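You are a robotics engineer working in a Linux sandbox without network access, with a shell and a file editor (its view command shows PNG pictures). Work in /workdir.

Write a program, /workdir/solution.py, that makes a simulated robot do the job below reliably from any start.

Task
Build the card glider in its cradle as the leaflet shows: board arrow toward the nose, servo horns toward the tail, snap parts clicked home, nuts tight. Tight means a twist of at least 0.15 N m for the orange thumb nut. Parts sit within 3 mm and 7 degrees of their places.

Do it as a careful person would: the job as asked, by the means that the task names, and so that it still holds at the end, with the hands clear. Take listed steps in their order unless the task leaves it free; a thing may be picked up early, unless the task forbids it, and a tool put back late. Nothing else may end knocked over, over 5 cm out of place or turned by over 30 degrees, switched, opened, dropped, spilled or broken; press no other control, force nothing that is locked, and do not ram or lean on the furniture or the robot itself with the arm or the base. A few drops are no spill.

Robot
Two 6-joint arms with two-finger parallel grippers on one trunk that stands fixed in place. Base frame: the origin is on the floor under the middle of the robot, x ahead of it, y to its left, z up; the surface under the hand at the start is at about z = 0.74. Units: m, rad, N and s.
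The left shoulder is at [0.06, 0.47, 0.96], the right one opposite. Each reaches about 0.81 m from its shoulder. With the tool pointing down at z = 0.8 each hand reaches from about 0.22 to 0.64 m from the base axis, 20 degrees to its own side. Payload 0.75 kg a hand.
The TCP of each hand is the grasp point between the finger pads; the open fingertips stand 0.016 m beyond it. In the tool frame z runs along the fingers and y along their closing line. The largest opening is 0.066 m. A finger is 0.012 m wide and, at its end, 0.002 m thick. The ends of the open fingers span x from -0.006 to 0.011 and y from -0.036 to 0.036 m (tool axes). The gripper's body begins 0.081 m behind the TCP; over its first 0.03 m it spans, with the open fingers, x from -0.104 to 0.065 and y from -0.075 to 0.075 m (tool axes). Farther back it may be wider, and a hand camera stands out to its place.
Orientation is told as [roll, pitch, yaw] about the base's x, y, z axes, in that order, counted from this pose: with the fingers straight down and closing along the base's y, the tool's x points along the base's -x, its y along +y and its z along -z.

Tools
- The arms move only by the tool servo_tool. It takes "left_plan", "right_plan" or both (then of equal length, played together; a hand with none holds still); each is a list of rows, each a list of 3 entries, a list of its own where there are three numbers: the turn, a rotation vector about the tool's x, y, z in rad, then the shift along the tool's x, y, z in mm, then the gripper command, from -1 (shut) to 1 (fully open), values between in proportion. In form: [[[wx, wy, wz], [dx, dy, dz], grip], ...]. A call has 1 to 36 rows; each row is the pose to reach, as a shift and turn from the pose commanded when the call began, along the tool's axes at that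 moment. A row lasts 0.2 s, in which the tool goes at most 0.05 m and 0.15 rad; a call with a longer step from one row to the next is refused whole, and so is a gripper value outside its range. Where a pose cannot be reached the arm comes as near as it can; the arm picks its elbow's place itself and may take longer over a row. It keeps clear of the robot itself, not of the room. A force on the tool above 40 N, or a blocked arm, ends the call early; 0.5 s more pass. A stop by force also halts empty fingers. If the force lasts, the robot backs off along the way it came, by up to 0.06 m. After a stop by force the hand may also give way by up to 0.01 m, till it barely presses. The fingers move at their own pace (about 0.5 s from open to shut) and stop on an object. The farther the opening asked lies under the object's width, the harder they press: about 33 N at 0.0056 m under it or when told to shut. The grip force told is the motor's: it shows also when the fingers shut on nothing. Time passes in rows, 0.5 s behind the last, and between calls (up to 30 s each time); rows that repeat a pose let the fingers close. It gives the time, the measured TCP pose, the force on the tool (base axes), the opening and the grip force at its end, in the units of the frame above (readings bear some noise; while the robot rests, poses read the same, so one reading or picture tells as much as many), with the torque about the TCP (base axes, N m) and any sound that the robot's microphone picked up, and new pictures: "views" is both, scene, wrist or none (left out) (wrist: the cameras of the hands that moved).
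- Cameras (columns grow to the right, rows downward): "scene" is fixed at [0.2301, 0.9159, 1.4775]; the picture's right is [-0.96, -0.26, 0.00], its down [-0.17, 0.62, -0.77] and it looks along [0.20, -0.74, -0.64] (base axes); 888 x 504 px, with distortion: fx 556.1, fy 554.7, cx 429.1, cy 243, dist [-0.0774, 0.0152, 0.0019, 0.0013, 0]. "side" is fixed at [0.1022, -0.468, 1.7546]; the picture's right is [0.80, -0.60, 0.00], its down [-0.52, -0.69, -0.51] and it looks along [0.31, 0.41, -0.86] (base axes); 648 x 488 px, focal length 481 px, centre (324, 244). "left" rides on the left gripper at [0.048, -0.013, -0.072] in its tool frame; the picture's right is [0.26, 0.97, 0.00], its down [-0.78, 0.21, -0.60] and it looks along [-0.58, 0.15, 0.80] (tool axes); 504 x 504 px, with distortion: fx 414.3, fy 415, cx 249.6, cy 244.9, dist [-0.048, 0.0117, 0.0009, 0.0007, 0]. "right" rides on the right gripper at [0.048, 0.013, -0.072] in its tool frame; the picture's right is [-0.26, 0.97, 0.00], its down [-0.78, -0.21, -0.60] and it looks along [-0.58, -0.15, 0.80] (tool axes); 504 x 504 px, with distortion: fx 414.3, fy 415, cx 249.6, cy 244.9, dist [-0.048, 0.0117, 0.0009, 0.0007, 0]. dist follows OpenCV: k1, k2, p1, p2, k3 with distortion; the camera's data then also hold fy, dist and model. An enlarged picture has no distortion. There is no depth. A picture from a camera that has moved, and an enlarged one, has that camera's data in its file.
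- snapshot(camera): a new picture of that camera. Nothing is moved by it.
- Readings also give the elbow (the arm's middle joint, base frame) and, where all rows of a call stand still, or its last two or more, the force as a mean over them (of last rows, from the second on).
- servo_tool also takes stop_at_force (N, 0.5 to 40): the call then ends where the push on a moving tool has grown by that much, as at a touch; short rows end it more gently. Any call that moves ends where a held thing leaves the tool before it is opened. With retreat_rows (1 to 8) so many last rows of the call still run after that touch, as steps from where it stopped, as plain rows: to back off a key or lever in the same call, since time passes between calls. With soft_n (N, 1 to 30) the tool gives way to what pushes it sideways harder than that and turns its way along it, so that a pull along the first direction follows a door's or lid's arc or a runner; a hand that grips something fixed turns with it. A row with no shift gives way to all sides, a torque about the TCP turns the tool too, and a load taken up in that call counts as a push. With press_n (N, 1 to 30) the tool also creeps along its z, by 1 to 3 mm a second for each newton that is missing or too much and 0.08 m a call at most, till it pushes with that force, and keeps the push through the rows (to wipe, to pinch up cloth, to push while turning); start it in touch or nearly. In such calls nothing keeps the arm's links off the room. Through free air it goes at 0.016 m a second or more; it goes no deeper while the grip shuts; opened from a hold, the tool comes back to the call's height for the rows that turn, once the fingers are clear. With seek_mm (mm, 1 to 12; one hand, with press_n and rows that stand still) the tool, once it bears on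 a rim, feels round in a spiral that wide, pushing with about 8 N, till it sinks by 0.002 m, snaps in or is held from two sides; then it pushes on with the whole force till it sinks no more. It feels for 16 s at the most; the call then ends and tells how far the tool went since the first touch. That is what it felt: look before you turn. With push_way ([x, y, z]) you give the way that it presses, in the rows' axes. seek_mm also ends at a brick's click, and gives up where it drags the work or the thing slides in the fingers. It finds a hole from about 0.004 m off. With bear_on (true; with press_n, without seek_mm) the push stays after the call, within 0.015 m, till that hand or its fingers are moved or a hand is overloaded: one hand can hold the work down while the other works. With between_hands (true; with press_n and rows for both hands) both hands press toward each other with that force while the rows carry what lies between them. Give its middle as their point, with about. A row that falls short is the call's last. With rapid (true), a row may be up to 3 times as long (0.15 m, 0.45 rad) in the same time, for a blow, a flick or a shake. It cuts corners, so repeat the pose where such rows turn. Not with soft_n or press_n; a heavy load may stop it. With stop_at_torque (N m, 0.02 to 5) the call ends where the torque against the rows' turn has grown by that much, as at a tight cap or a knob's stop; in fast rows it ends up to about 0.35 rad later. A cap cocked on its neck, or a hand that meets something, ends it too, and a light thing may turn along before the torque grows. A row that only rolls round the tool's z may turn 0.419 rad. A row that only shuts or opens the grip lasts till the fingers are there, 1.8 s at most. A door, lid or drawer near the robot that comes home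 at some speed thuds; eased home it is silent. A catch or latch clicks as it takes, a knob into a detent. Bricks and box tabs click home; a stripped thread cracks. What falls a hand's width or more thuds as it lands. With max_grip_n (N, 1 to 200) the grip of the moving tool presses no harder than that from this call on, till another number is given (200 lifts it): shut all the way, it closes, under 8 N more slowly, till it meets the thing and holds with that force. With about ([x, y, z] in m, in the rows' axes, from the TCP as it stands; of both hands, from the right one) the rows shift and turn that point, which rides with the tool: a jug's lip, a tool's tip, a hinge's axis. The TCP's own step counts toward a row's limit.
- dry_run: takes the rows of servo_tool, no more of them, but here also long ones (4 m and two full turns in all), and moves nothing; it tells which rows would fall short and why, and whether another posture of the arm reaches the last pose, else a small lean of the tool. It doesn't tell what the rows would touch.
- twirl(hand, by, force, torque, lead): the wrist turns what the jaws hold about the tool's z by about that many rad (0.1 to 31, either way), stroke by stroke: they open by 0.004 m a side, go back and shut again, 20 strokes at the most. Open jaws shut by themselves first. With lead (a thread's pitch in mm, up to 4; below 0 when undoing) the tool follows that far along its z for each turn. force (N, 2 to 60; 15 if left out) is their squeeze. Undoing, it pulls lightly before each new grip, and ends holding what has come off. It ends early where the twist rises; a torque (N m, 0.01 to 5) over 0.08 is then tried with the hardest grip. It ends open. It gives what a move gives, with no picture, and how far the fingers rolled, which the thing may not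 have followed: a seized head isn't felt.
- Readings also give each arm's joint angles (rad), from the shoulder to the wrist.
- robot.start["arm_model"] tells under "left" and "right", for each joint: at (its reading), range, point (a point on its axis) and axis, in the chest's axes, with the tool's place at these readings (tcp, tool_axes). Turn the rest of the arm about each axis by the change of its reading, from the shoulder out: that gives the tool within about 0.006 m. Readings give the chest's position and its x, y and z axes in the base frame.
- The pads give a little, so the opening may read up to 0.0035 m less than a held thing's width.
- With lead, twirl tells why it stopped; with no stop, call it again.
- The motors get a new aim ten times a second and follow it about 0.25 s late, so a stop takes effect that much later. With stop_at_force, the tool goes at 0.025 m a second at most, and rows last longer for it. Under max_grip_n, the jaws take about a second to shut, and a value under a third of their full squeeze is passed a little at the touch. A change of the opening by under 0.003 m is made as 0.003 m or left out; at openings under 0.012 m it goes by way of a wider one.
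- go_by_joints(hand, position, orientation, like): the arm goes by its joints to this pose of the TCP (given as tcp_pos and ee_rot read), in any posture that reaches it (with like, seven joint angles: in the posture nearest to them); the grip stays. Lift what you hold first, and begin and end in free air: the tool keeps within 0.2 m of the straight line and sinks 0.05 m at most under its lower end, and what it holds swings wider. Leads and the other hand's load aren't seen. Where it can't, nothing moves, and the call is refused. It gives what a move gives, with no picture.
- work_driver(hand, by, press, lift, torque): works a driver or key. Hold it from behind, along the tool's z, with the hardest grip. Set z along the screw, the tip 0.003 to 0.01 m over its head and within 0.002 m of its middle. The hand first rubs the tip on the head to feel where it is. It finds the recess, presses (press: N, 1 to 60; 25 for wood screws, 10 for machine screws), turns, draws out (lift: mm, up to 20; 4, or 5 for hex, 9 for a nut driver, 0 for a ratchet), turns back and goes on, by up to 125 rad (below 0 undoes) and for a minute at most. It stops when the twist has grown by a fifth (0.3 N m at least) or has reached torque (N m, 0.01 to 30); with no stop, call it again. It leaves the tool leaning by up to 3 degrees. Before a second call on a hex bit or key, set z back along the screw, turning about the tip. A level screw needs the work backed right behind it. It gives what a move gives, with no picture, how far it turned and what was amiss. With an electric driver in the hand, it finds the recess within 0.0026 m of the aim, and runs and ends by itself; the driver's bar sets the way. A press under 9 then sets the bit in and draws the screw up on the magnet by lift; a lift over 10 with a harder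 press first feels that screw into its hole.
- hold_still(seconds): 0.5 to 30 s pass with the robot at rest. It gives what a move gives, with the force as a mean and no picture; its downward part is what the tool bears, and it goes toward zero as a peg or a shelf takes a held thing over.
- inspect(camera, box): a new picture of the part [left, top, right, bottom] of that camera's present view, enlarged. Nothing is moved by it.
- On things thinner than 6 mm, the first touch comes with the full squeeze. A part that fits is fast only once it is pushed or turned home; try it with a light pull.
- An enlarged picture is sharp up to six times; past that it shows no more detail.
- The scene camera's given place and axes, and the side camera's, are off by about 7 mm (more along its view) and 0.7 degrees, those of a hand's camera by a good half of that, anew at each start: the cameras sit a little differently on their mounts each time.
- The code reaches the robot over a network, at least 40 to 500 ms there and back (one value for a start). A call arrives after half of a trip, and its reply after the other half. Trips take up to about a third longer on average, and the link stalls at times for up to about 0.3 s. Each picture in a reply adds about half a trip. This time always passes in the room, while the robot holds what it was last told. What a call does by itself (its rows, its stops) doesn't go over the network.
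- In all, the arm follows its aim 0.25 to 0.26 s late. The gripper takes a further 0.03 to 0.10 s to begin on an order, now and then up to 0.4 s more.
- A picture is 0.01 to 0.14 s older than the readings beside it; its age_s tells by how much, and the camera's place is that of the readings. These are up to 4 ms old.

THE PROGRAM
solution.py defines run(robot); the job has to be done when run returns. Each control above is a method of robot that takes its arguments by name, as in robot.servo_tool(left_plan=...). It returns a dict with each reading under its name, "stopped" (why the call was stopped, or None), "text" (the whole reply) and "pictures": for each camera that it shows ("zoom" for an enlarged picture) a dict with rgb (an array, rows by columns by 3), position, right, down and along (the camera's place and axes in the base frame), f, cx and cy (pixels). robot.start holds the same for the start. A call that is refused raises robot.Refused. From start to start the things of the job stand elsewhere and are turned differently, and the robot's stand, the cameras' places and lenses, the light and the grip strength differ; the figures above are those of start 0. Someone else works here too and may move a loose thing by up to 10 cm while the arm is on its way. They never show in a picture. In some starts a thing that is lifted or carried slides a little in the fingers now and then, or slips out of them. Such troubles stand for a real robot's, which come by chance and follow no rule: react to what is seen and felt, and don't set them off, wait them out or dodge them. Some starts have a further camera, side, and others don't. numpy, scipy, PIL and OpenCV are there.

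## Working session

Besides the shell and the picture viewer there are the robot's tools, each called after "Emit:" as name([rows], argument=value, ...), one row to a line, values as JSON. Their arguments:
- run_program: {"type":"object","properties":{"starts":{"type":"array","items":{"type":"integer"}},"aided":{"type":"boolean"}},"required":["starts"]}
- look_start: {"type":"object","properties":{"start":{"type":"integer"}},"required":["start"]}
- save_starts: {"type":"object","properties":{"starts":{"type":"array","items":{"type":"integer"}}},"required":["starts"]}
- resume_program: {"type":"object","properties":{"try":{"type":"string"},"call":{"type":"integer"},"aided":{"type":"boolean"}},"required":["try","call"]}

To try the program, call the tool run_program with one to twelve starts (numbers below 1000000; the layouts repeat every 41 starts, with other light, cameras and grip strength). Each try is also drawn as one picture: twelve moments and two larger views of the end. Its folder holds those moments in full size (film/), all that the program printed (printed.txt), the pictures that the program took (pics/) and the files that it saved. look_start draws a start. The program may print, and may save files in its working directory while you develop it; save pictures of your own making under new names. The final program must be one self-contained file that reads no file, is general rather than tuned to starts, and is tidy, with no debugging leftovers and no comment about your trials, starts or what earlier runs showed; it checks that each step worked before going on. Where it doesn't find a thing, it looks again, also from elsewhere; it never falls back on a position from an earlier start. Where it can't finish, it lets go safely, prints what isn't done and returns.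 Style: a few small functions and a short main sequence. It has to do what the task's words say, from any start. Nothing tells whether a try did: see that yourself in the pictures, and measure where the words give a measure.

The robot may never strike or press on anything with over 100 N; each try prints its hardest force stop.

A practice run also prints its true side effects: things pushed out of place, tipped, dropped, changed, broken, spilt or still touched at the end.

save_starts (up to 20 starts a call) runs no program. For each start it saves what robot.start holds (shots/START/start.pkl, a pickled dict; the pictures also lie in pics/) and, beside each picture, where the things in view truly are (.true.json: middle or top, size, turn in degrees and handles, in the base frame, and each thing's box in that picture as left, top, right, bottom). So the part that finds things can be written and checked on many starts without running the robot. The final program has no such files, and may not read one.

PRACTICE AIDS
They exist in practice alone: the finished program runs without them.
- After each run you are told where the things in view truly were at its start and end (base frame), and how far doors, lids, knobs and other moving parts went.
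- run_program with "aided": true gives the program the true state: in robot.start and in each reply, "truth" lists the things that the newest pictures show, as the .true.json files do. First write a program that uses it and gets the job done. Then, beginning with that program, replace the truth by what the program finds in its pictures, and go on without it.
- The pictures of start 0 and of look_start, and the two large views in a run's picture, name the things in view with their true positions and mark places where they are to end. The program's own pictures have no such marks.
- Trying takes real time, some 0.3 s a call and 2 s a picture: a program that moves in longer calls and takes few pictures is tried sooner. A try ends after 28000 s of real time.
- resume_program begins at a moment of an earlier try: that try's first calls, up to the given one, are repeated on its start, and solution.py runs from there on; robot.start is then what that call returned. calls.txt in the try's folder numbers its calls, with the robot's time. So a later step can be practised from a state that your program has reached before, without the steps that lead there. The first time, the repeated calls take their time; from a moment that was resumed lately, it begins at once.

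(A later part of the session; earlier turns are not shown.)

```bash
cd /workdir; cat src/06_bench.py src/07_move.py
```

```text
# ---------------------------------------------------------------- what lies on the bench

# For each kind: how many there are, the colour that gives it away, and the rolls at which it usually lies.
KINDS = {
    'receiver': (1, 'red', (0,)), 'battery': (1, 'blue', (0,)), 'nose': (1, 'orange', (0,)),
    'fin': (1, 'orange', (97.4, -97.4, 0)), 'nut': (2, 'orange', (0,)), 'boom': (1, 'white', (0, 90, -90)),
    'left wing': (1, 'white', (0,)), 'right wing': (1, 'white', (0,)), 'tailplane': (1, 'white', (0,)),
    'board': (1, 'white', (0,)), 'servo': (4, 'white', (0,)), 'hatch': (1, 'black', (0,))}
SYMMETRY = {'receiver': 2, 'battery': 2, 'hatch': 2, 'nut': 18}
SURE = 0.65


def twins(kind, where):
    """The poses that a part cannot be told apart in."""
    count = SYMMETRY.get(kind, 1)
    return [where @ spin(z=2 * np.pi * i / count) for i in range(count)]


def lying(shape, place, yaw, rest=np.eye(4), floor=TABLE_Z):
    """The pose of a shape on a level floor, with its centre of mass over `place`."""
    where = spin(z=yaw) @ rest @ shift(*-shape.balance)
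    return shift(*place[:2], floor - carry(where, shape.corners)[:, 2].min()) @ where


def usual_rests(kind):
    return [spin(x=roll * DEG) for roll in KINDS[kind][2]]


@lru_cache(None)
def all_rests(kind):
    """The turns at which a part lies firmly on a table."""
    shape, rests = SHAPES[kind], usual_rests(kind)
    tips = [spin(z=heading * DEG) @ spin(x=12 * DEG) @ spin(z=-heading * DEG) for heading in range(0, 360, 45)]
    for down in np.unique(ConvexHull(shape.corners).equations[:, :3].round(4), axis=0):
        rest = spin(*unit(np.cross(down, (0, 0, -1)) + (1e-6, 0, 0)) * np.arccos(-down[2]))
        if (all(twin[2, :3] @ other[2, :3] < 0.96 for twin in twins(kind, rest) for other in rests)
                and all(shape.poise(tip @ rest) > shape.poise(rest) for tip in tips)):
            rests.append(rest)
    return rests


def level_doubt(shape, where, mm, degrees):
    """A spread along and about the room's axes, through the shape's middle."""
    return doubt(mm, degrees, pose(shape.middle, where[:3, :3].T))


class Part:
    """A part as sighted: `score` tells how well it agreed with the picture, `extent` how much edge it showed,
    `heading_checked` whether a second view has told its front from its back, `slid` how often it was drawn along."""

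    def __init__(self, kind, where, score=1.0, extent=0):
        self.kind, self.shape, self.where, self.score, self.extent = kind, SHAPES[kind], where, score, extent
        self.heading_checked, self.slid = False, 0

    @property
    def evidence(self):
        return self.score * (self.score * self.extent) ** 0.3

    @property
    def middle(self):
        return carry(self.where, self.shape.middle)


class Bench:
    """The arms and all that is known to be on the table; fitted parts are kept in the cradle's frame."""

    def __init__(self, robot):
        self.robot, self.calibration = robot, Calibration()
        self.arms = [Arm(robot, side, self.calibration) for side in ('left', 'right')]
        self.reset()

    def reset(self):
        self.calibration.reset()
        self.loose, self.fitted, self.refuted, self.table_seen = [], [], [], []
        self.leaflet, self.cradle_found = None, False

    @property
    def cradle(self):
        return self.calibration.cradle()

    def fixtures(self):
        return ([(PLATFORM, np.eye(4))] + [(HULL, self.cradle), (STAND, self.cradle)] * self.cradle_found
                + [(LEAFLET, self.leaflet)] * (self.leaflet is not None))

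    def room_on_table(self, things, points):
        """How far each point is from these things; the table's edge counts as a thing 13 mm beyond it."""
        sides = ConvexHull(np.array(self.table_seen)[:, :2]).equations
        return np.minimum(clearance(things, points), 13 - (points[:, :2] @ sides[:, :2].T + sides[:, 2]).max(1))

    def missing(self):
        """The kinds of which not all parts are accounted for."""
        known = [part.kind for part in self.loose + self.fitted + [arm.held for arm in self.arms] if part]
        return [kind for kind in KINDS if known.count(kind) < KINDS[kind][0]]

    def things(self, *but):
        return (self.fixtures() + [(part.shape, self.cradle @ part.where) for part in self.fitted if part not in but]
                + [(part.shape, part.where) for part in self.loose if part not in but])

    def around(self, picture, *but):
        """All that may hide something in this picture, but for the parts or shapes named."""
        arm = picture.arm
        held = [(arm.held.shape, picture.tool @ arm.in_hand)] if arm.held and arm.held not in but else []
        return picture.hand + held + [thing for thing in self.things(*but) if thing[0] not in but]


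def sight_fingers(picture):
    """Learns from the open fingers how the camera sits on the hand."""
    arm = picture.arm
    spread = arm.calibration.doubt(lambda: inv(arm.mount()))
    starts = np.random.default_rng(0).multivariate_normal(np.zeros(6), spread, 14) * np.sign(np.arange(14))[:, None]
    fit = best_fit(Fit(picture, picture.fingers, picture.tool @ nudge(start), spread, [], (50, 16, 6)) for start in starts)
    log('fingers', arm.side, fit.score, fit.count, gap(picture.tool, fit.where))  #D
    seen = inv(picture.where) @ fit.where
    return fit.score > 0.45 and arm.calibration.learn(lambda: inv(arm.mount()), seen, fit.spread + doubt(0.25, 0.2))


def sight_cradle(bench, picture):
    """Finds the cradle in a picture and learns from it; gives its pose as this picture has it, or None."""
    def predict():
        return inv(picture.arm.camera_at(picture.joints)) @ bench.cradle

    spread = bench.calibration.doubt(predict) + doubt(1.0, 0.3)
    others = bench.around(picture, HULL, STAND, SHAPES['hatch'])
    if np.trace(spread[:3, :3]) < 6 ** 2:
        fit = Fit(picture, CRADLE, bench.cradle, spread, others, (20, 8, 4))
    else:
        guesses = [bench.cradle @ shift(x=along) @ spin(z=yaw * DEG) for yaw in range(-12, 13, 4)
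                   for along in ([0] if bench.cradle_found else range(-300, 301, 150))]
        fit = best_fit(Fit(picture, CRADLE, where, doubt((6, 6, 12), 2.5), others, (30, 12, 6, 4))
                       for _, where in matches(picture, CRADLE, guesses, 200, picture.depths(picture.hand))[:4])
    seen = inv(picture.where) @ fit.where
    log('cradle', picture.arm.side, fit.score, fit.count, gap(bench.cradle, fit.where), 'prior', np.sqrt(np.trace(spread[:3, :3])))  #D
    show(picture, [(CRADLE, fit.where)], others, 'cradle')  #D
    if fit.score < 0.48 or fit.count < 60:
        log('  cradle not taken')  #D
        return None
    bench.cradle_found |= bench.calibration.learn(predict, seen, fit.spread + doubt(0.6, 0.15))
    picture.locate()
    return picture.where @ seen


def sight_leaflet(bench, picture):
    others = bench.around(picture, LEAFLET)
    guesses = [shift(*carry(bench.cradle, (along, 230, 0))) @ spin(z=yaw * DEG) for yaw in range(-15, 16, 5) for along in (-70, 70)]
    fit = best_fit(Fit(picture, LEAFLET, where, doubt((12, 12, 1), (0.3, 0.3, 3)), others, (30, 12, 5))
                   for _, where in matches(picture, LEAFLET, guesses, 200, picture.depths(picture.hand))[:3])
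    log('leaflet', fit.score, fit.count, gap(np.eye(4), fit.where))  #D
    show(picture, [(LEAFLET, fit.where)], others, 'leaflet')  #D
    if fit.score > 0.6:
        bench.leaflet = fit.where


@lru_cache(None)
def key_patch(kind):
    """The middle of what has the kind's telling colour, and about the area that it shows."""
    corners = np.vstack(SHAPES[kind].by_colour[KINDS[kind][1]])
    return (corners.min(0) + corners.max(0)) / 2, ConvexHull(corners).area / 4


def blobs(picture, colour, clear):
    """The patches of a colour over the table: their middles in the picture and their areas in square mm."""
    table = cv2.fillConvexPoly(np.zeros(clear.shape, np.uint8), picture.table_outline, 1)
    _, _, stats, middles = cv2.connectedComponentsWithStats(table * ((picture.likeness[COLOUR[colour]] > 0.5) & clear))
    for middle, pixels in zip(middles[1:], stats[1:, cv2.CC_STAT_AREA]):
        if pixels > 15:
            yield middle, pixels * (norm(picture.on_level(middle, TABLE_Z + 10) - picture.eye) / picture.focal[0]) ** 2


def lyings(kind, rests, step=20):
    """The poses of a part on the table, over the origin, for these rests and every `step` degrees of yaw."""
    return [lying(SHAPES[kind], (0, 0), yaw * DEG, rest) for rest in rests
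            for yaw in range(0, 360 // SYMMETRY.get(kind, 1) if abs(rest[2, 2]) > 0.9 else 360, step)]


def poses_at(picture, kind, rests, point, pixel, rise=0.0):
    """The ways in which a part may lie, `rise` above the table, with one of its points at this pixel."""
    for where in lyings(kind, rests):
        place = carry(where, point)
        yield pose(picture.on_level(pixel, place[2] + rise) - place) @ where


def best_part(picture, kind, guesses, others, depths, reach=8, lean=1):
    """The part that the most promising of these guessed poses turn out to show; it may lean by `lean` degrees."""
    shape, parts = SHAPES[kind], []
    found = matches(picture, shape, guesses, reach, depths)
    for score, where in found[:3]:
        if score > max(0.3, 0.8 * found[0][0]):
            fit = Fit(picture, shape, where, level_doubt(shape, where, (3, 3, 1.5 + lean / 2), (lean, lean, 7)), others)
            score = np.sqrt(fit.score * match(picture, shape, fit.where, 0, depths)[0])
            parts.append(Part(kind, fit.where, score, fit.extent))
    return max(parts, key=lambda part: part.evidence, default=Part(kind, np.eye(4), 0.0))


def surest(parts):
    return max(parts, key=lambda part: part.score)


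def sight_parts(bench, picture):
    """Adds the loose parts that a picture shows lying as usual, and what it shows of the table."""
    bench.table_seen += list(picture.on_level(picture.table_outline, TABLE_Z))
    for colour in ('red', 'blue', 'orange', 'white', 'black'):
        sure = [part for part in bench.loose if part.score > SURE]
        others = bench.around(picture, *(part for part in bench.loose if part not in sure))
        depths = picture.depths(others)
        for pixel, area in blobs(picture, colour, depths >= FAR):
            kinds = [kind for kind in KINDS if KINDS[kind][1] == colour and 0.25 < area / key_patch(kind)[1] < 2.5
                     and sum(part.kind == kind for part in sure + bench.fitted) < KINDS[kind][0]]
            parts = [best_part(picture, kind, poses_at(picture, kind, usual_rests(kind), key_patch(kind)[0], pixel), others, depths)
                     for kind in kinds]
            log('  blob', colour, pixel, area, [(part.kind, round(float(part.score), 2)) for part in parts]) if parts else None  #D
            if parts:
                take_in(bench, surest(parts))
    show(picture, [(part.shape, part.where) for part in bench.loose], picture.hand + bench.fixtures(), 'parts')  #D


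def sight_strays(bench, picture):
    """Adds missing parts that a picture shows lying any way up, also on top of other things."""
    others = bench.around(picture)
    (distances, colours), depths = picture.expected(others), picture.depths(others)
    for kind in bench.missing():
        shape, colour = SHAPES[kind], KINDS[kind][1]
        alike = [COLOUR[name] for name in ('white', 'paper', 'silver')] if colour == 'white' else COLOUR[colour]
        unexplained = cv2.dilate(np.uint8(np.isin(colours, alike)), np.ones((9, 9))) == 0
        for pixel, area in blobs(picture, colour, unexplained):
            if 0.15 < area / key_patch(kind)[1] < 3:
                distance = distances[int(pixel[1]), int(pixel[0])]
                rise = max(0, picture.eye[2] + distance * picture.rays(pixel)[2] - TABLE_Z)
                part = surest(best_part(picture, kind, poses_at(picture, kind, all_rests(kind), key_patch(kind)[0], pixel, floor),
                                        others, depths, 15, 8) for floor in {0, rise * (rise < 80)})
                log('  stray', kind, pixel, area, rise, part.score)  #D
                take_in(bench, part)
    show(picture, [(part.shape, part.where) for part in bench.loose], picture.hand + bench.fixtures(), 'strays')  #D


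def take_in(bench, new):
    """Keeps a sighted part, unless a surer one lies in its place."""
    rivals = [part for part in bench.loose if clearance([(part.shape, part.where)], carry(new.where, new.shape.points)).min() < -2
              or norm(part.middle - new.middle) < 12]
    doubtful = any(kind == new.kind and norm(place - new.middle) < 15 for kind, place in bench.refuted)
    if new.score > max([0.6 if doubtful else 0.5] + [part.score for part in rivals]):
        bench.loose = [part for part in bench.loose if part not in rivals] + [new]
        kin = sorted((part for part in bench.loose if part.kind == new.kind), key=lambda part: -part.score)
        spare = kin[KINDS[new.kind][0] - sum(part.kind == new.kind for part in bench.fitted):]
        bench.loose = [part for part in bench.loose if part not in spare]


# ---------------------------------------------------------------- getting about


def hand_room(things, tool, opening):
    """By how much (mm) the hand stays clear of the things and the table, beyond the room that it should keep."""
    points, margins = hand_points(round(opening))
    points = carry(tool, points)
    return (np.minimum(clearance(things, points), points[:, 2] - TABLE_Z) - margins).min()


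def arm_room(things, arm, joints):
    """The same for the hand, the forearm and what is held."""
    tool = arm.tool_at(joints)
    elbow = (pose(arm.shoulder) @ spin(z=joints[0]) @ spin(y=joints[1] + ELBOW_OFFSET) @ shift(z=UPPER_ARM))[:3, 3]
    forearm = np.linspace(elbow, carry(tool, (0, 0, -HAND)), 10)
    rooms = [hand_room(things, tool, arm.opening), clearance(things[1:] or things, forearm).min() - 50]
    if arm.held:
        points = carry(tool @ arm.in_hand, arm.held.shape.points)
        rooms.append(min(clearance(things, points).min(), points[:, 2].min() - TABLE_Z))
    return min(rooms)


def way_out(things, arm, joints, length):
    """The joint angles this far off, about upward or back along the fingers, that the roomiest straight way leads to."""
    tool = arm.tool_at(joints)
    slanted = [turn((0, 0, heading * DEG)) @ (slope, 0, 1) for slope in (0.35, 1) for heading in range(0, 360, 45)]
    goals = [pose(length * way) @ tool for way in unit(np.array([(0, 0, 1), -tool[:3, 2], *slanted]))]

    def tightness(end):
        return sum(np.exp(-arm_room(things, arm, between) / 6) for between in np.linspace(joints, end, 6)[1:])

    return min((arm.joints_for(goal) for goal in goals if arm.strain(goal) < np.inf), key=tightness, default=joints)


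def raised(arm, joints, rise):
    wrist = carry(forward(arm.shoulder, joints), (0, 0, -HAND)) - arm.shoulder
    angle = min(rise / norm(wrist[:2]), joints[1] - JOINT_LOW[1])
    return np.clip(joints + (0, -angle, 0, 0, angle, 0), np.minimum(joints, JOINT_LOW), np.maximum(joints, JOINT_HIGH))


def travel(bench, arm, goal):
    """Takes a hand to a goal, with the other one out of its way."""
    for other in bench.arms:
        if other is not arm and not other.parked:
            park(bench, other)
    arm.parked = False
    swing(bench, arm, arm.joints_for(goal))


def swing(bench, arm, goal):
    """Brings the hand into the open, lifts it as far as needed, swings it over, and lowers it to these joint angles."""
    things, paths = bench.things(), []
    start, end = (joints if arm_room(things, arm, joints) > 15 else way_out(things, arm, joints, 50) for joints in (arm.joints, goal))
    hub = arm.joints_for(shift(330, 330 * arm.sign, 1000) @ DOWN)
    hub[5] = (start[5] + end[5]) / 2
    wanted = min(arm_room(things, arm, start) - 2, arm_room(things, arm, end) - 2, 20)
    for by_hub, rise in [(False, 0), (False, 35), (False, 70), (False, 120), (True, 40), (True, 120), (False, 220), (True, 220)]:
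        path = [start, raised(arm, start, rise), *[hub] * by_hub, raised(arm, end, rise), end]
        room = min(arm_room(things, arm, joints) for a, b in zip(path, path[1:])
                   for joints in np.linspace(a, b, int(abs((b - a) * (30, 30, 30, 12, 12, 8)).max()) + 2))
        paths.append((room, [arm.joints, *path, goal]))
        if room > wanted:
            break
    room, path = max(paths, key=lambda entry: entry[0])
    log('swing', arm.side, by_hub, rise, 'room', room, 'wanted', wanted, 'out', start is not arm.joints, end is not goal)  #D
    if room < min(wanted, 2):
        raise Trouble(f'no clear way for the {arm.side} arm')
    arm.follow([b for a, b in zip(path, path[1:]) if norm(b - a) > 0.001] or [goal])


def park(bench, arm):
    swing(bench, arm, arm.joints_for(shift(300, 520 * arm.sign, 1000) @ DOWN))
    arm.parked = True


def hidden(bench, part, eye):
    """The share of a part that other things hide from this eye."""
    rays = carry(part.where, part.shape.outline) - eye
    return (trace(bench.things(part), eye, unit(rays))[0] < norm(rays, axis=1) - 2).mean()


def view(bench, arms, target, distance, side=0.0, roll=0.0, part=None):
    """Takes a picture of a point with one of these arms, from about this far and from `side` degrees off the arm's
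    own direction. A part that lies there is kept in plain sight, a little above the picture's middle."""
    poses, things, best = [], bench.things(), (np.inf, None, None)
    for arm, aside, slant, scale in itertools.product(arms, (0, 20, -20, 45, -45, 90, -90), range(-30, 51, 10), (1, 1.25, 0.8)):
        way = np.array(target) - arm.shoulder
        aimed = pose(target) @ spin(z=np.arctan2(way[1], way[0]) + (side + aside) * DEG) @ spin(y=-slant * DEG) @ DOWN
        camera = aimed @ spin(z=(90 + roll) * DEG) @ shift(z=-distance * scale) @ spin(x=-10 * DEG if part else 0)
        tool = camera @ inv(arm.mount())
        poses.append((arm.strain(tool) + abs(aside) / 40 + abs(slant - 12) / 20 + 6 * abs(scale - 1) + norm(way) / 60, arm, tool))
    for price, arm, tool in sorted(poses, key=lambda entry: entry[0]):
        if price < best[0] and arm_room(things, arm, arm.joints_for(tool)) > 30:
            price += 8 * hidden(bench, part, (tool @ arm.mount())[:3, 3]) if part else 0
            best = min(best, (price, arm, tool), key=lambda entry: entry[0])
    if best[1] is None:
        raise Trouble('a hand camera cannot be brought to where it has to look')
    travel(bench, *best[1:])
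    return best[1].look()


def find_cradle(bench, arm):
    """Looks along the table until the cradle is seen."""
    for along in (0, -160, 160, -320, 320):
        sight_cradle(bench, view(bench, [arm], carry(bench.cradle, (along, 0, 30)), 420))
        if bench.cradle_found:
            return
    raise Trouble('the cradle is not to be seen')


def calibrate(bench, arm):
    """Looks at the cradle from several sides, which tells where it stands and where the arm truly is."""
    seen, knows_camera = 0, False
    for distance, side, roll in [(380, 0, 0), (300, 30, 50), (260, -20, -70), (330, 0, 130), (340, -30, 20), (280, 20, -30)]:
        picture = view(bench, [arm], carry(bench.cradle, (-20, 0, 30)), distance, side * arm.sign, roll * arm.sign)
        knows_camera = knows_camera or sight_fingers(picture)
        picture.locate()
        seen += sight_cradle(bench, picture) is not None
        if seen and bench.leaflet is None:
            sight_leaflet(bench, view(bench, [arm], carry(bench.cradle, (0, 220, 60)), 480, 35 * arm.sign))
        if seen == 4 and knows_camera:
            return
    raise Trouble(f'the {arm.side} hand camera does not make out the cradle')


def survey(bench, arm, side=0.0):
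    """Looks over the arm's half of the table for loose parts; gives the pictures."""
    pictures = []
    for x, y in [(310, 70), (560, 100), (620, 310), (620, 530), (340, 530), (340, 300)]:
        pictures.append(view(bench, [arm], (x, (y if arm.sign > 0 else 20 - 0.88 * y), TABLE_Z), 400, side))
        sight_parts(bench, pictures[-1])
    return pictures
```

```bash
cd /workdir; cat src/08_plan.py
```

```text
# ---------------------------------------------------------------- choosing how to take a part

# The middle between the pads, the axis along which they close, the width there, how far the fingertips reach
# beyond the middle, and whether the hold suits fitting.
WING_HOLDS = [((0, 0, 6), 'x', 60, 3.5, True), ((0, 0, 7.5), 'y', 28, 3, False)]
HOLDS = {
    'board': [((0, 0, 6.5), 'x', 40, 3.5, True), *[((0, y, 6.5), 'x', 40, 3.5, False) for y in (17, -17)],
              *[((x, 0, 7), 'y', 48, 3.5, False) for x in (17.5, -17.5)]],
    'receiver': [((0, 0, 13.5), 'x', 20, 5, True), ((0, 0, 13.5), 'y', 34, 5, True),
                 *[((0, y, 15), 'x', 20, 3.5, False) for y in (12, -12)]],
    'battery': [((0, 0, 14), 'x', 30, 5, True), ((0, 0, 14), 'y', 60, 5, True),
                *[((0, y, 14), 'x', 30, 5, False) for y in (18, -18)]],
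    'boom': [((66, 0, 13), 'y', 28, 5, True), *[((x, 0, 13), 'y', 28, 5, False) for x in (20, -35)],
             *[((x, y, 11), 'z', 22, 4.5, False) for x in (5, -25, 45) for y in (9, -9)]],
    'servo': [((2, 0, 25), 'y', 13, 3.5, True), ((2, 0, 15), 'y', 13, 4, False), ((0, 0, 20), 'x', 38, 4, False)],
    'tailplane': [((0, 0, 7.5), 'y', 22, 3, True), ((0, 0, 6), 'x', 44, 3.5, True)],
    'fin': [((0, 0, 8), 'y', 18, 4, True), ((0, 0, 7.5), 'x', 44, 4, True), *[((0, y, 7), 'z', 14, 2.5, False) for y in (6, -6)]],
    'left wing': WING_HOLDS, 'right wing': WING_HOLDS,
    'nut': [((0, 0, 12), 'y', 24, 4, True)],
    'hatch': [((0, 0, 15), 'y', 14, 5, True), ((0, 0, 15), 'x', 44, 5, True)],
    'nose': [((-16, 0, 12), 'y', 56, 5, True), ((0, 0, 8), 'x', 59, 4.5, False)]}
CLOSING = {'x': spin(z=np.pi / 2), 'y': np.eye(4), 'z': spin(x=np.pi / 2)}
STAND_OFF, COST_OF_A_CARRY = 70, 7
# A hand may also come at a part turned or tilted by these angles; the fingers square the part up as they shut.
SKEWS = np.array(list(itertools.product((0, 12, -12, 24, -24), (0, 13, -13)))) * DEG
SKEW_COSTS = SKEWS.any(1) + ((SKEWS / (0.25, 0.2)) ** 2).sum(1)


class Grasp:
    """A way to hold a part: `tool` is the tool's pose in the part's frame, `skewed` are its poses for the SKEWS."""

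    def __init__(self, hold, flip, lean):
        middle, axis, self.width, depth, self.fits = hold
        face = np.pi / 2 * np.round(lean / (91 * DEG))
        hand = spin(y=lean - face) @ spin(z=flip) @ DOWN @ shift(z=depth - 3 * abs(np.sin(2 * lean))) @ inv(TIP)
        self.skewed = shift(*middle) @ CLOSING[axis] @ spin(y=face) @ [spin(z=yaw) @ spin(x=tilt) for yaw, tilt in SKEWS] @ hand
        self.tool, self.spans = self.skewed[0], self.width / np.cos(SKEWS[:, 0]) + abs(np.tan(SKEWS)) @ (22, 10)


@lru_cache(None)
def grasps(kind):
    return list(itertools.starmap(Grasp, itertools.product(HOLDS[kind], (0, np.pi), np.arange(-180, 180, 7.5) * DEG)))


def efforts(arm, tools):
    """The price of each tool pose, from the arm's strain, the lean, and whether it has been tried in vain."""
    prices, lean = np.full(len(tools), np.inf, np.float32), np.arccos(np.clip(-tools[:, 2, 2], -1, 1)) / DEG
    fair = lean < 62
    prices[fair] = arm.strain(tools[fair]) + (lean[fair] / 35) ** 2 + (tools[fair, 2, 1] / 0.6) ** 2
    for tried in arm.tried:
        prices += 4 * ((norm(tools[:, :3, 3] - tried[:3, 3], axis=1) < 12) & ((tools * tried)[:, :3, :3].sum((1, 2)) > 2.9))
    return prices


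def squint(arm, tools, target):
    """The price of having a target off the middle of the hand camera's view."""
    cameras = tools @ arm.mount()
    return 3 * (1 - (unit(target - cameras[:, :3, 3]) * cameras[:, :3, 2]).sum(1))


def crowding(room):
    return np.where(room < -1.5, np.inf, 1.5 * (1 - np.minimum(room, 1)) ** 2)


def brink(bench, poses):
    """The price of letting go near the table's edge, where a part that slips may be lost."""
    return 3 - bench.room_on_table([], poses[:, :3, 3]) * 0.03


class Relief:
    """A coarse map of how high things stand on the table, for a first guess at the hand's room."""

    def __init__(self, things):
        heights = np.full((128, 160), TABLE_Z, np.float32)
        for shape, where in things:
            points = carry(where, shape.points)
            np.maximum.at(heights, self.cells(points), points[:, 2])
        self.heights = cv2.dilate(heights, np.ones((3, 3)))

    @staticmethod
    def cells(points):
        return np.clip(points[..., 0] // 10, 0, 127).astype(int), np.clip(points[..., 1] // 10 + 80, 0, 159).astype(int)

    def room(self, tools):
        points = tools[:, :3, :3] @ HAND_BODY.outline[::3].T + tools[:, :3, 3:]
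        margins = 0.8 + 0.07 * (TIP[2, 3] - HAND_BODY.corners[:, 2])
        over_table = (tools[:, 2, :3] @ HAND_BODY.corners.T + tools[:, 2, 3:] - TABLE_Z - margins).min(1)
        return np.minimum(over_table, (points[:, 2] - self.heights[self.cells(points.swapaxes(1, 2))]).min(1) - 8)


class Station:
    """A hand on a part where it takes the part up (with a `skew` number), stands it on the table or seats it."""

    def __init__(self, things, arm, grasp, where, price=0.0, skew=None, seating=False):
        self.arm, self.grasp, self.where, self.tool = arm, grasp, where, where @ grasp.skewed[skew or 0]
        body_as_read = (PLATFORM, self.tool @ inv(forward(arm.shoulder, arm.joints_for(self.tool))))
        self.things = [*things, body_as_read]
        self.above = shift(z=45) @ self.tool if seating else self.tool @ shift(z=-STAND_OFF)
        room, self.opening, self.span, needed = -np.inf, WIDEST, grasp.spans[skew or 0], 1.0 if skew is None else 2.5
        for side in (needed + 0.6, 4.5, 7) if arm.strain(self.above) < np.inf else ():
            opening = min(self.span + 2 * side, WIDEST)
            wider = min(self.room(opening), (opening - self.span) / 2 - needed, 1)
            if wider < max(room, -1.5):
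                break
            room, self.opening = wider, opening
        self.cost = price + crowding(room)

    def room(self, opening):
        room = np.inf
        for share in (0, 0.2, 0.5):
            if room > -1.5:
                room = min(room, hand_room(self.things, pose(share * (self.above - self.tool)[:3, 3]) @ self.tool, opening))
        return room


def best_taking(things, arm, grasp, where, prices):
    """The cheapest station for taking a part up with a grasp, given the prices of its skews."""
    best = None
    for skew in np.argsort(prices):
        if best is None or prices[skew] < best.cost:
            station = Station(things, arm, grasp, where, prices[skew], skew)
            best = station if best is None or station.cost < best.cost else best
    return best


def ways_to_release(kind, rests):
    """The turns at which a part may be let go: upright, at these rests, or tilted toward them so far that it
    just falls upright."""
    turns = [np.eye(4)]
    for rest in rests:
        if rest[2, 2] < 0.7 and SHAPES[kind].poise(rest) < 25:
            axis = unit(np.cross(rest[2, :3], (0, 0, 1))) * DEG
            tipping = np.argmax(np.diff([SHAPES[kind].poise(spin(*angle * axis)) for angle in range(90)]) < 0)
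            turns += [rest, spin(*7.5 * axis), spin(*min(tipping - 10, 43) * axis)]
    return turns


def fallen(shape, where):
    """The pose in which a part comes to lie when it is let go on the table in one of these ways."""
    righting = unit(np.cross(where[:3, 2], (0, 0, 1))) * np.arccos(np.clip(where[2, 2], -1, 1)) * (where[2, 2] > 0.7)
    return lying(shape, carry(where, shape.balance), 0, pose(axes=turn(righting) @ where[:3, :3]))


def free_spots(bench, part, rests, spacing=70, ahead=1):
    """Poses at which a part may be let go on table that is free and stays so for `ahead` steps."""
    things = bench.things(part) + [(shadow(STEPS[:len(bench.fitted) + ahead]), bench.cradle)]
    places = np.array(list(itertools.product(range(250, 620, 20), range(-440, 620, 20), [TABLE_Z + 5])))
    room, chosen, spots = bench.room_on_table(things, places), [], []
    for place in places[np.argsort(-room, kind='stable')[:(room > 28).sum()]]:
        if all(norm(place - other) > spacing for other in chosen):
            chosen.append(place)
    for rest, yaw in itertools.product(ways_to_release(part.kind, rests), range(0, 180 if part.kind in SYMMETRY else 360, 30)):
        where = lying(part.shape, (0, 0), yaw * DEG, rest)
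        points = carry(where, part.shape.outline)[None] + np.array(chosen)[:, None] * (1, 1, 0)
        room = bench.room_on_table(things, points.reshape(-1, 3)).reshape(len(chosen), -1)
        room = np.minimum(room, points[..., 0] - 215).min(1)
        spots += [shift(*place[:2]) @ where for place in np.array(chosen)[room > 18]]
    return spots


def present_rest(part):
    rests = [twin for rest in all_rests(part.kind) for twin in twins(part.kind, rest)]
    return max(rests, key=lambda rest: rest[2, :3] @ part.where[2, :3])


def best_route(costs, starts, ends):
    """The cheapest series of (taking, pose, hand) from a start to an end, given costs[taking, pose, hand]."""
    to_go, layers = np.where(ends, 0, np.inf).astype(np.float32), []
    while len(layers) < 4 and COST_OF_A_CARRY * (len(layers) + 1) < min([np.inf] + [total.min() for total, _, _ in layers]):
        leaving = costs[0] + to_go[:, None]
        taking = costs[1] + (leaving.min(0) + COST_OF_A_CARRY)
        to_go = taking.min(1)
        layers.append((to_go[:starts], leaving, taking))
    carries = np.argmin([total.min() for total, _, _ in layers]) + 1
    at, route = layers[carries - 1][0].argmin(), []
    for _, leaving, taking in layers[:carries][::-1] if layers[carries - 1][0][at] < np.inf else ():
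        hand = taking[at].argmin()
        route.append((1, at, hand))
        at = leaving[:, hand].argmin()
        route.append((0, at, hand))
    return route


def plan(bench, part, spots=(), seat=None, in_view=None):
    """The stations at which a part is in turn taken and let go on its way to a seat, if need be by way of spots
    on the table; without a seat, to a spot where it stands upright. Empty if there is no way."""
    things, every = bench.things(part), grasps(part.kind)
    starts, seats = twins(part.kind, part.where), [] if seat is None else twins(part.kind, seat)
    poses = np.array([[*starts, *seats, *spots], [*starts, *seats, *(fallen(part.shape, spot) for spot in spots)]])
    roles = np.repeat(['start', 'seat', 'spot'], [len(starts), len(seats), len(spots)])
    hands, skewed = list(itertools.product(bench.arms, every)), np.array([grasp.skewed for grasp in every])
    distinct, index = np.unique(poses.reshape(-1, 4, 4).round(4), axis=0, return_inverse=True)
    index, relief, known = index.reshape(2, -1), Relief(things), {}
    unfit = np.array([not grasp.fits for _, grasp in hands])
    prices = np.array([np.hstack([efforts(arm, where @ skewed[:, 0]) for arm in bench.arms]) + 0.3 * unfit for where in distinct])
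    by_skew = [np.hstack([efforts(arm, where @ skewed.reshape(-1, 4, 4)) for arm in bench.arms]).reshape(len(hands), -1)
               + SKEW_COSTS + 0.3 * unfit[:, None] for where in starts]
    prices[index[1, roles == 'start']] = np.min(by_skew, 2)
    for i in index[0, roles == 'seat']:
        prices[i] = 2 * prices[i] + np.hstack([squint(arm, distinct[i] @ skewed[:, 0], in_view) for arm in bench.arms])
        prices[i, unfit] = np.inf
    useful = np.flatnonzero((prices < np.inf).sum(0) > 1)
    costs, risks = prices[:, useful], np.float32(5 * norm(poses[0, :, 2, :3] - poses[1, :, 2, :3], axis=1) + brink(bench, poses[1]))
    for i in np.unique(index[:, roles == 'spot']):
        possible = costs[i] < np.inf
        costs[i, possible] += crowding(relief.room(distinct[i] @ skewed[useful[possible] % len(every), 0]))
    costs = np.array([costs[index[0]] + risks[:, None], costs[index[1]]])
    costs[0, roles == 'start'], costs[1, roles == 'seat'] = np.inf, np.inf
    while len(useful):
        route = best_route(costs, len(starts), roles == 'seat' if seats else (roles == 'spot') & (poses[1, :, 2, 2] > 0.9))
        if all(key in known for key in route):
            return [known[key] for key in route]
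        for key in set(route) - set(known):
            taking, i, hand = *key[:2], useful[key[2]]
            price = prices[index[taking, i], hand] + (0 if taking else risks[i])
            known[key] = (best_taking(things, *hands[hand], starts[i], by_skew[i][hand]) if roles[i] == 'start' else
                          Station(things, *hands[hand], poses[taking, i], price, 0 if taking else None, roles[i] == 'seat'))
            if roles[i] == 'start':
                known[key].cost += 10 * hidden(bench, part, (known[key].above @ hands[hand][0].mount())[:3, 3]) ** 2
            costs[key] = known[key].cost
    return []


def total_cost(stations):
    return sum(station.cost + COST_OF_A_CARRY / 2 for station in stations) or np.inf


def plan_to_seat(bench, part, seat, in_view):
    """Goes straight to the seat where that is easy, else by way of the table."""
    direct = plan(bench, part, (), seat, in_view)
    if total_cost(direct) < 2 * COST_OF_A_CARRY + 2:
        return direct
    stations = plan(bench, part, free_spots(bench, part, [present_rest(part)]), seat, in_view)
    if stations:
        return stations
    spots = free_spots(bench, part, all_rests(part.kind)) if part.where[2, 2] < 0.8 else free_spots(bench, part, [], 38)
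    return plan(bench, part, spots, seat, in_view)


def flats(part):
    """Points on level faces of a part, near its centre of mass and well inside their edges."""
    eye = carry(part.where, part.shape.balance) + (0, 0, 2000)
    rays = unit(np.insert(pixel_grid((-20, -20), (20, 20), 4), 2, -2000, axis=2))
    distances = trace([(part.shape, part.where)], eye, rays.reshape(-1, 3))[0].reshape(rays.shape[:2])
    uneven = cv2.morphologyEx(distances, cv2.MORPH_GRADIENT, np.ones((3, 3)))
    return (eye + rays * distances[..., None])[(uneven < 2) & (distances < FAR)]


def touches(bench, part):
    """For points on top of a part, the easiest (price, point, arm, tool) that sets shut fingertips there."""
    things, tips = bench.things(), finger(0)[0][:4] * (1, 0, 1)
    for arm, point in itertools.product(bench.arms, flats(part)):
        heading = np.arctan2(*(point - arm.shoulder)[1::-1])
        tools = np.array([spin(z=heading + aside * DEG) @ spin(y=-lean * DEG) @ DOWN @ spin(z=roll) for aside, lean, roll in
                          itertools.product((0, 10, -10, 25, -25), range(10, 56, 2), (0, np.pi))])
        tools[:, :3, 3] = [point - min(carry(tool, tips), key=lambda tip: tip[2]) for tool in tools]
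        prices = efforts(arm, tools)
        prices, tool = min(((prices[i] + crowding(hand_room(things, shift(z=2.5) @ tools[i], 0)), tools[i])
                            for i in np.argsort(prices)[:6]), key=lambda entry: entry[0])
        yield prices + norm(point[:2] - part.middle[:2]) / 10, point, arm, tool


def slides(bench, part):
    """The (price, shift, arm, first and last tool pose) with which fingertips on a part may draw it along the table."""
    things, points = bench.things(part), carry(part.where, part.shape.points)
    usable = sorted((touch for touch in touches(bench, part) if touch[0] < np.inf), key=lambda touch: touch[0])
    for heading, length in itertools.product(range(0, 360, 20), (22, 50)):
        way = turn((0, 0, heading * DEG))[:, 0]
        rooms = [bench.room_on_table(things, points + share * length * way).min() for share in (0, 0.1, 0.3, 0.6, 1)]
        for price, point, arm, tool in usable if min(rooms) > min(rooms[0], 4) - 1 else ():
            bearing = point + (0.6 * way - (0, 0, 0.5)) * (point[2] - TABLE_Z)
            tipping = max(clearance([(part.shape, part.where)], bearing[None])[0] + 1, 0)
            end = min((pose(point + length * way) @ spin(*share * np.cross(tool[:3, 2], (0, 0, -1))) @ pose(-point) @ tool
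                       for share in (0, 0.05, 0.1, 0.2)), key=arm.strain)
            if tipping < 4 and arm.strain(end) < np.inf and hand_room(things, end, 0) > -1:
                yield price + tipping, length * way, arm, tool, end
                break


def plan_to_slide(bench, part):
    """The slide after which a part is easiest to take, or at least nearest to a shoulder."""
    here, spots = part.where, free_spots(bench, part, [], 200)

    def outlook(slide):
        part.where = pose(slide[1]) @ here
        cost = min(total_cost(plan(bench, part, spots)), 40) + min(norm(part.middle - arm.shoulder) for arm in bench.arms) / 20
        part.where = here
        return slide[0] + cost

    best = min(slides(bench, part), key=outlook, default=None)
    if best is None:
        raise Trouble(f'the {part.kind} is out of reach')
    return best[1:]
```

```bash
cd /workdir; cat src/09_work.py
```

```text
# ---------------------------------------------------------------- taking parts up and putting them down


# Half the size of the lettering that alone tells the top of a plain box, and the rolls that leave its outline the same.
LETTERING = {'receiver': ((3, 13), (0, 90, -90, 180)), 'battery': ((7, 18), (0, 180))}


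def sight_again(bench, picture, part, reach, yaw=0.0):
    """A new sighting of a loose part near where it is thought to be, or turned there by `yaw`."""
    others, guess = bench.around(picture, part), pose(part.middle) @ spin(z=yaw) @ pose(-part.middle) @ part.where
    found = best_part(picture, part.kind, [guess], others, picture.depths(others), reach)
    log('turned' if yaw else 'again', part.kind, found.score, gap(guess, found.where), found.evidence)  #D
    yaw or show(picture, [(part.shape, found.where)], others, part.kind)  #D
    return found


def lettering(picture, part, where, depths):
    """Above 0 if the picture shows lettering on the top of a box at this pose, below 0 if that face is plain."""
    half = np.array(LETTERING[part.kind][0])
    points = carry(where, np.insert(pixel_grid(-half, half, 0.5).reshape(-1, 2), 2, 2 * part.shape.half[2], axis=1))
    seen = depths[picture.index(points)] > norm(points - picture.eye, axis=1)
    if seen.mean() < 0.6 or unit(picture.eye - points.mean(0)) @ where[:3, 2] < 0.3:
        return 0.0
    low, high = np.percentile(picture.smooth[picture.index(points[seen])].min(1), (15, 92))
    return np.log((high + 10) / (low + 10)) - 0.25


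def by_its_pegs(picture, where, others):
    """Of the four poses in which the beam of a boom on its side is the same, the one whose pegs the picture shows."""
    free = picture.depths([*others, (Shape(white=SHAPES['boom'].by_colour['white'][:1]), where)]) >= FAR
    whiteness = (picture.likeness[COLOUR['white']] - 0.5) * free
    pegs = np.array(list(itertools.product((-72.5, -46.5), [0], range(28, 42))))
    turned = [where @ shift(z=11) @ spin(*np.pi * axis) @ shift(z=-11) for axis in np.eye(4, 3, -1)]
    log('pegs', np.array([whiteness[picture.index(carry(where, pegs))].mean() for where in turned]))  #D
    return max(turned, key=lambda where: round(5 * whiteness[picture.index(carry(where, pegs))].mean()))


def merit(part, found):
    """How much speaks for a new sighting of a part: the picture, whether parts usually lie so, that it is not in
    the table, and that it has not swapped its ends."""
    usual = max(found.where[2, :3] @ rest[2, :3] for rest in usual_rests(found.kind))
    sunk = TABLE_Z - carry(found.where, found.shape.corners)[:, 2].min()
    swapped = part.heading_checked and found.where[:3, 0] @ part.where[:3, 0] < -0.7
    return (found.evidence * np.interp(usual, (0.94, 0.99, 0.9995), (0.9, 0.96, 1)) * np.interp(sunk, (4, 14), (1, 0.75))
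            * (0.8 if swapped else 1))


def sight_closely(bench, picture, part):
    """A new sighting of a loose part that tells which way up and round it lies, and whether it leans."""
    kind, shape, others, worth = part.kind, part.shape, bench.around(picture, part), partial(merit, part)
    depths, centre = picture.depths(others), carry(part.where, shape.balance)
    tumbled = [[shift(*centre[:2]) @ where for where in lyings(kind, [rest])] for rest in all_rests(kind)]
    level = [best_part(picture, kind, guesses, others, depths, 20) for guesses in [[part.where], *tumbled]]
    best = max(level, key=worth).where
    centre, heading = carry(best, shape.balance), np.arctan2(best[1, 0], best[0, 0])
    level += [best_part(picture, kind, [lying(shape, centre, heading + half, rest)], others, depths, 12)
              for rest in usual_rests(kind) for half in (0, np.pi)]
    level.sort(key=worth)
    leaning = [best_part(picture, kind, [found.where], others, depths, 0, 10) for found in level[-4:] if found.score]
    found = max(level + leaning, key=worth)
    if kind in LETTERING and found.score:
        rolled = [found.where @ shift(*shape.middle) @ spin(y=roll * DEG) @ shift(*-shape.middle) for roll in LETTERING[kind][1]]
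        log('lettering', np.array([lettering(picture, part, where, depths) for where in rolled]))  #D
        found.where = max(rolled, key=lambda where: lettering(picture, part, where, depths) + 0.01 * where[2, 2])
    if kind == 'boom' and abs(found.where[2, 2]) < 0.5:
        found.where = by_its_pegs(picture, found.where, others)
    log('closely', kind, found.score, 'level', np.array([f.score for f in level[-4:]]), 'lean', np.array([f.score for f in leaning]), gap(part.where, found.where), 'up', found.where[2, :3], 'truth', truth_error(found, DEV['truth'] or []))  #D
    show(picture, [(shape, found.where)], others, kind)  #D
    return found


def renew(bench, part, found, least):
    """Takes over a new sighting of a loose part, or forgets the part if that is too poor."""
    if found.score < least:
        bench.loose.remove(part)
        bench.refuted.append((part.kind, part.middle))
        raise Trouble(f'the {part.kind} is not where it was')
    part.where = found.where
    return found.score


def inspect(bench, part):
    """Looks from near by at a loose part and at what lies beside it."""
    picture = view(bench, bench.arms, part.middle, 170 + part.shape.radius, part=part)
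    if clearance([(CRADLE, bench.cradle)], part.middle[None])[0] < 60:
        sight_cradle(bench, picture)
    part.score = renew(bench, part, sight_closely(bench, picture, part), 0.42)
    for other in bench.loose:
        if other is not part and norm(other.middle - part.middle) < other.shape.radius + 90:
            found = sight_again(bench, picture, other, 8)
            other.where = found.where if found.score > 0.6 else other.where
    afloat = carry(part.where, part.shape.corners)[:, 2].min() - TABLE_Z
    part.where = shift(z=-afloat * (afloat < 4)) @ part.where


def confirm(bench, picture, part):
    """Sights a part from the hand that comes for it, and checks which way round it lies; gives the score."""
    found, part.heading_checked = sight_again(bench, picture, part, 12), True
    turned = found if part.kind in SYMMETRY else sight_again(bench, picture, part, 12, np.pi)
    if turned.evidence > 1.2 * found.evidence:
        renew(bench, part, turned, 0.45)
        raise Trouble(f'the {part.kind} lies the other way round')
    return renew(bench, part, found, 0.33)


def sight_held(bench, picture):
    """Measures how the held part sits in the fingers; it may have slid or turned in them."""
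    arm, others, best = picture.arm, bench.around(picture, picture.arm.held), None
    frame = inv(arm.in_hand) @ TIP
    for mm, degrees, spans in [((1, 0.7, 1), 0.7, (16, 8, 4)), ((4, 0.7, 4), (1, 6, 1), (40, 16, 8, 4)),
                               ((5, 2, 5), (5, 14, 5), (70, 30, 12, 6, 4))]:
        fit = Fit(picture, arm.held.shape, picture.tool @ arm.in_hand, doubt(mm, degrees, frame), others, spans)
        log('held', arm.held.kind, fit.score, fit.count, gap(frame, inv(fit.where) @ picture.tool @ TIP)) if best is None or fit.score > best.score + 0.05 else None  #D
        best = fit if best is None or fit.score > best.score + 0.05 else best
    show(picture, [(arm.held.shape, best.where)], others, 'held')  #D
    if best.score < (0.24 if arm.held.kind == 'hatch' else 0.3):
        raise Trouble(f'the {arm.held.kind} sits badly in the fingers')
    arm.in_hand = inv(picture.tool) @ best.where


def close_in(arm, goal):
    """Moves the last bit along the fingers to a grasp, keeping to the line."""
    miss = np.zeros(6)
    for back in (14, 0):
        stop = goal @ shift(z=-back)
        arm.follow(arm.line(shift(z=max(-miss[2], 0)) @ stop), 0.3)
        for _ in range(6):
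            miss, blocked = apart(stop, arm.tool, TIP[:3, 3]), arm.lift > 7.5
            log('   close', back, miss, DEV['last'][arm.side + '_force'])  #D
            if blocked and miss[2] > 3.5:
                raise Trouble(f'the {arm.side} hand meets something')
            if miss[2] < (-6 if back else -2.5):
                arm.follow(arm.line(stop), 0.3)
            elif norm(miss[:2]) > 1 or not (back or blocked or miss[2] < 1.5):
                arm.trim(stop, TIP[:3, 3], 0 if back or blocked else np.clip(miss[2] - 0.5, 0, 3))
            else:
                break
        if back and norm(miss[:2]) > 4:
            raise Trouble(f'the {arm.side} hand does not get to its place')


def take(bench, part, station):
    """Picks a loose part up, looking at it twice more on the way."""
    arm, grasp, reach = station.arm, station.grasp, inv(part.where) @ station.tool
    arm.tried.append(station.tool)
    arm.grip = WIDEST
    travel(bench, arm, station.above)
    score = confirm(bench, arm.look(), part)
    arm.set_grip(station.opening)
    arm.follow(arm.line(part.where @ reach @ shift(z=-28)), 0.5)
    renew(bench, part, sight_again(bench, arm.look(), part, 4), 0.6 * score)
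    close_in(arm, part.where @ reach)
    miss = gap(part.where @ reach, arm.tool)
    arm.set_grip(0, max_grip_n=200)
    log('shut', arm.opening, grasp.width, miss)  #D
    if not grasp.width - 4.5 < arm.opening < station.span + 1.5:
        empty = arm.opening < 2
        let_go(arm, station.opening, (station.above - station.tool)[:3, 3])
        renew(bench, part, part, 0.56 * empty)
        raise Trouble(f'the fingers missed the {part.kind}')
    arm.held, arm.held_width, arm.grasp = part, arm.opening, grasp
    askew = arm.opening > grasp.width + 1.5
    arm.in_hand = inv((reach if askew else grasp.tool) @ nudge(miss * (1, 0, 1, 0, 1, 0)))
    bench.loose.remove(part)
    arm.follow([way_out(bench.things(), arm, arm.joints, 40)], 0.4)
    sight_held(bench, arm.look())
    if askew:
        raise Trouble(f'the {part.kind} is held askew')


def let_go(arm, opening, away=(0, 0, 45)):
    opening, arm.held = max(opening, arm.opening + 3 if arm.held else 0), None
    arm.set_grip(opening)
    arm.follow(arm.line(pose(away) @ arm.tool), 0.4)
    arm.grip = WIDEST


def touch_down(arm, goal):
    """Lowers the hand to a goal, or till it bears on something; gives by how much it is off."""
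    arm.follow(arm.line(shift(z=7) @ goal), 0.4)
    for _ in range(16):
        off = apart(goal, arm.tool, TIP[:3, 3])
        log('   down', off, DEV['last'][arm.side + '_force'])  #D
        if arm.lift > 7 and off[2] < 7 or off[2] < -9:
            break
        arm.trim(goal, TIP[:3, 3], 2.5)
    return off


def set_down(bench, station):
    """Lowers the held part till it bears on the table, and lets go."""
    arm, part = station.arm, station.arm.held
    travel(bench, arm, shift(z=35) @ station.where @ inv(arm.in_hand))
    off = touch_down(arm, station.where @ inv(arm.in_hand))
    arm.relax()
    part.where = fallen(part.shape, shift(*off[:2]) @ station.where)
    bench.loose.append(part)
    let_go(arm, station.opening, (station.above - station.tool)[:3, 3])


def slide(bench, part):
    """Draws a part that no hand can take along the table, with shut fingertips on its top."""
    part.slid += 1
    if part.slid > 4:
        raise Trouble(f'the {part.kind} stays out of reach')
    move, arm, tool, end = plan_to_slide(bench, part)
    log('SLIDE', part.kind, arm.side, carry(tool, TIP[:3, 3]) - part.middle, move, np.arccos(-tool[2, 2]) / DEG)  #D
    arm.tried.append(tool)
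    arm.grip, reach = WIDEST, inv(part.where) @ tool
    travel(bench, arm, tool @ shift(z=-STAND_OFF))
    confirm(bench, arm.look(), part)
    arm.set_grip(0)
    touch_down(arm, part.where @ reach)
    pressed = shift(z=-11) @ arm.tool
    arm.follow([arm.joints_for(pressed @ nudge(share * gap(tool, end))) for share in np.linspace(0, 1, 5)], 0.15)
    log('   slid', apart(pressed, arm.tool, TIP[:3, 3]), DEV['last'][arm.side + '_force'])  #D
    part.where = shift(*apart(pressed, arm.tool, TIP[:3, 3])[:2]) @ part.where
    arm.relax()
    let_go(arm, 0, (0, 0, 35))


def put_away(bench, arm):
    """Sets the held part down on the handiest free spot."""
    things, spots = bench.things(), np.array(free_spots(bench, arm.held, [present_rest(arm.held)]))
    tools = spots @ inv(arm.in_hand)
    prices = (efforts(arm, tools) + crowding(Relief(things).room(tools)) + brink(bench, spots)
              + norm(tools[:, :3, 3] - arm.tool[:3, 3], axis=1) / 200)
    stations = [Station(things, arm, arm.grasp, spots[i], prices[i]) for i in np.argsort(prices)[:12]]
    set_down(bench, min(stations, key=lambda station: station.cost))


# ---------------------------------------------------------------- fitting parts

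# For each kind: how far above its seat it meets it, at which x of its own, whether it snaps in, and by how much
# it keeps off the fuselage's wall (along x) on its way down.
JOINS = {
    'board': (7.3, 0, True, 0), 'receiver': (6.5, 0, False, 0), 'battery': (6.5, 0, False, 0),
    'boom': (14.3, 69.5, True, -3), 'servo': (19, 0, False, 0), 'tailplane': (22, 0, False, 0), 'fin': (12, 0, True, 0),
    'left wing': (22.3, 15, False, 0), 'right wing': (22.3, 15, False, 0), 'nut': (12.3, 0, False, 0),
    'hatch': (5, 0, True, 0), 'nose': (14.3, -14, True, 3)}
NUT_TRAVEL = 7.0


def base_of(bench, seat):
    """What a seat is on, as (shape, pose) pairs in the cradle's frame: the tail so far, or else the fuselage."""
    tail = [(part.shape, part.where) for part in bench.fitted if part.kind in ('boom', 'tailplane')]
    return tail if tail and seat[0, 3] < -100 else [(HULL, np.eye(4))]


def sight_seat(bench, picture, seat):
    """Where a seat is as this picture has it, also if the glider has shifted in its cradle."""
    cradle, base = sight_cradle(bench, picture), base_of(bench, seat)
    cradle = bench.cradle if cradle is None else cradle
    shape, others = joined(base), bench.around(picture, *(shape for shape, _ in base))
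    firm, shifted = (Fit(picture, shape, cradle, doubt(mm, degrees, seat), others, spans)
                     for mm, degrees, spans in [(1, 0.5, (20, 8, 4)), (7, 2.5, (70, 30, 12, 6, 4))])
    log('base', firm.score, firm.count, gap(cradle @ seat, firm.where @ seat), 'shifted', shifted.score, gap(cradle @ seat, shifted.where @ seat))  #D
    fit = shifted if shifted.score > firm.score + 0.12 else firm
    show(picture, [(shape, fit.where)], others, 'base')  #D
    return (fit.where if fit.score > 0.45 and fit.count > 60 else cradle) @ seat


def take_aim(bench, arm, seat):
    """Where the seat is, from a picture that also tells how the part is held."""
    picture = arm.look()
    target = sight_seat(bench, picture, seat)
    sight_held(bench, picture)
    log('OFF', gap(target, picture.tool @ arm.in_hand))  #D
    return target


def lower(arm, goal, point, entry, floor):
    """Lowers the held part to `floor` mm above its seat, feeling about where it bears; gives the height reached."""
    touches, free = 0, 5.2
    for _ in range(50):
        off = apart(goal, arm.tool, point)
        log('   lower', off, 'lead %.0f' % (1000 * (arm.aim - arm.joints)[1]), DEV['last'][arm.side + '_force'])  #D
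        if off[2] > entry + 2:
            free = np.clip(arm.lift, free, 7.5)
        bearing, inside = arm.lift > free + 1.3, off[2] < entry - 2.5
        touches += bearing
        if off[2] < floor + 1.2 or touches > 12 or (bearing and inside and off[2] < floor + 3):
            break
        if bearing and touches % 3 == 0:
            log('   wiggle')  #D
            arm.wiggle(0.001 * touches + 0.002)
        elif bearing:
            arm.trim(goal, point, -1.5 * (arm.lift > free + 3.3))
        elif inside:
            arm.trim(goal, point, np.clip(off[2] - floor, 1.5, 4))
        else:
            steady = norm(off[:2]) < max(0.8, (off[2] - entry - 1) / 2) or off[2] < entry + 1
            arm.trim(goal, point, steady * np.clip((off[2] - entry) / 2, 1.5, 4))
    return off[2]


def snap_home(arm, point):
    """Pushes the part down, harder and harder until it clicks; tells whether it did."""
    for force in (5, 10, 15, 20, 24, 27, 30):
        if arm.snapped or arm.press(point, force)['stopped']:
            break
        log('   push', force, carry(arm.tool, point), DEV['last'][arm.side + '_force'])  #D
    arm.relax()
    return arm.snapped


def put_in(bench, station, seat):
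    """Brings the held part to its seat, puts it in and lets go."""
    arm, part = station.arm, station.arm.held
    (entry, mate, snaps, aside), floor = JOINS[part.kind], NUT_TRAVEL * (part.kind == 'nut')
    arm.tried.append(station.tool)
    travel(bench, arm, shift(z=entry + 25) @ station.where @ shift(x=aside) @ inv(arm.in_hand))
    for _ in range(3):
        target = take_aim(bench, arm, seat)
        arm.follow(arm.line(target @ shift(aside, 0, entry + 6) @ inv(arm.in_hand)), 0.4)
        target, arm.snapped = take_aim(bench, arm, seat), False
        point = carry(arm.in_hand, (mate, 0, 0))
        checkpoint(bench, 'lined up')  #D
        height = lower(arm, target @ inv(arm.in_hand), point, entry, floor)
        log('HEIGHT', part.kind, height)  #D
        if height < entry - 2 and snap_home(arm, point) if snaps else height < max(floor + 3, entry - 8):
            arm.relax()
            return let_go(arm, station.opening)
        take_aim(bench, arm, seat)  #D
        arm.follow(arm.line(target @ shift(0, 0, entry + 4) @ inv(arm.in_hand)), 0.3)
    raise Trouble(f'the {part.kind} does not go into its seat')


def check_seated(bench, arm, part, seat):
    """Looks whether a part that was let go lies in its seat; if not, it counts as loose again."""
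    picture = arm.look()
    resting, others = sight_seat(bench, picture, seat) @ shift(z=NUT_TRAVEL * (part.kind == 'nut')), bench.around(picture)
    home, off = (Fit(picture, part.shape, resting @ shift(z=rise), doubt((0.7, 0.7, mm), degrees), others, spans)
                 for rise, mm, degrees, spans in [(0, 0.7, 1.5, (10, 5)), (6, 6, 4, (40, 16, 8, 5))])
    miss, clicked = gap(resting, off.where), JOINS[part.kind][2]
    log('FINAL', part.kind, home.score, off.score, gap(resting, home.where), miss)  #D
    show(picture, [(part.shape, home.where)], others, 'final')  #D
    if not clicked and max(home.score, off.score) < 0.3:
        raise Trouble(f'the {part.kind} is gone from its seat')
    if not clicked and off.score > home.score + 0.08 and (miss[2] > 2.5 or norm(miss[3:]) > 5 * DEG):
        part.where = off.where
        bench.loose.append(part)
        raise Trouble(f'the {part.kind} is not down in its seat')
    part.where = seat
    bench.fitted.append(part)
```

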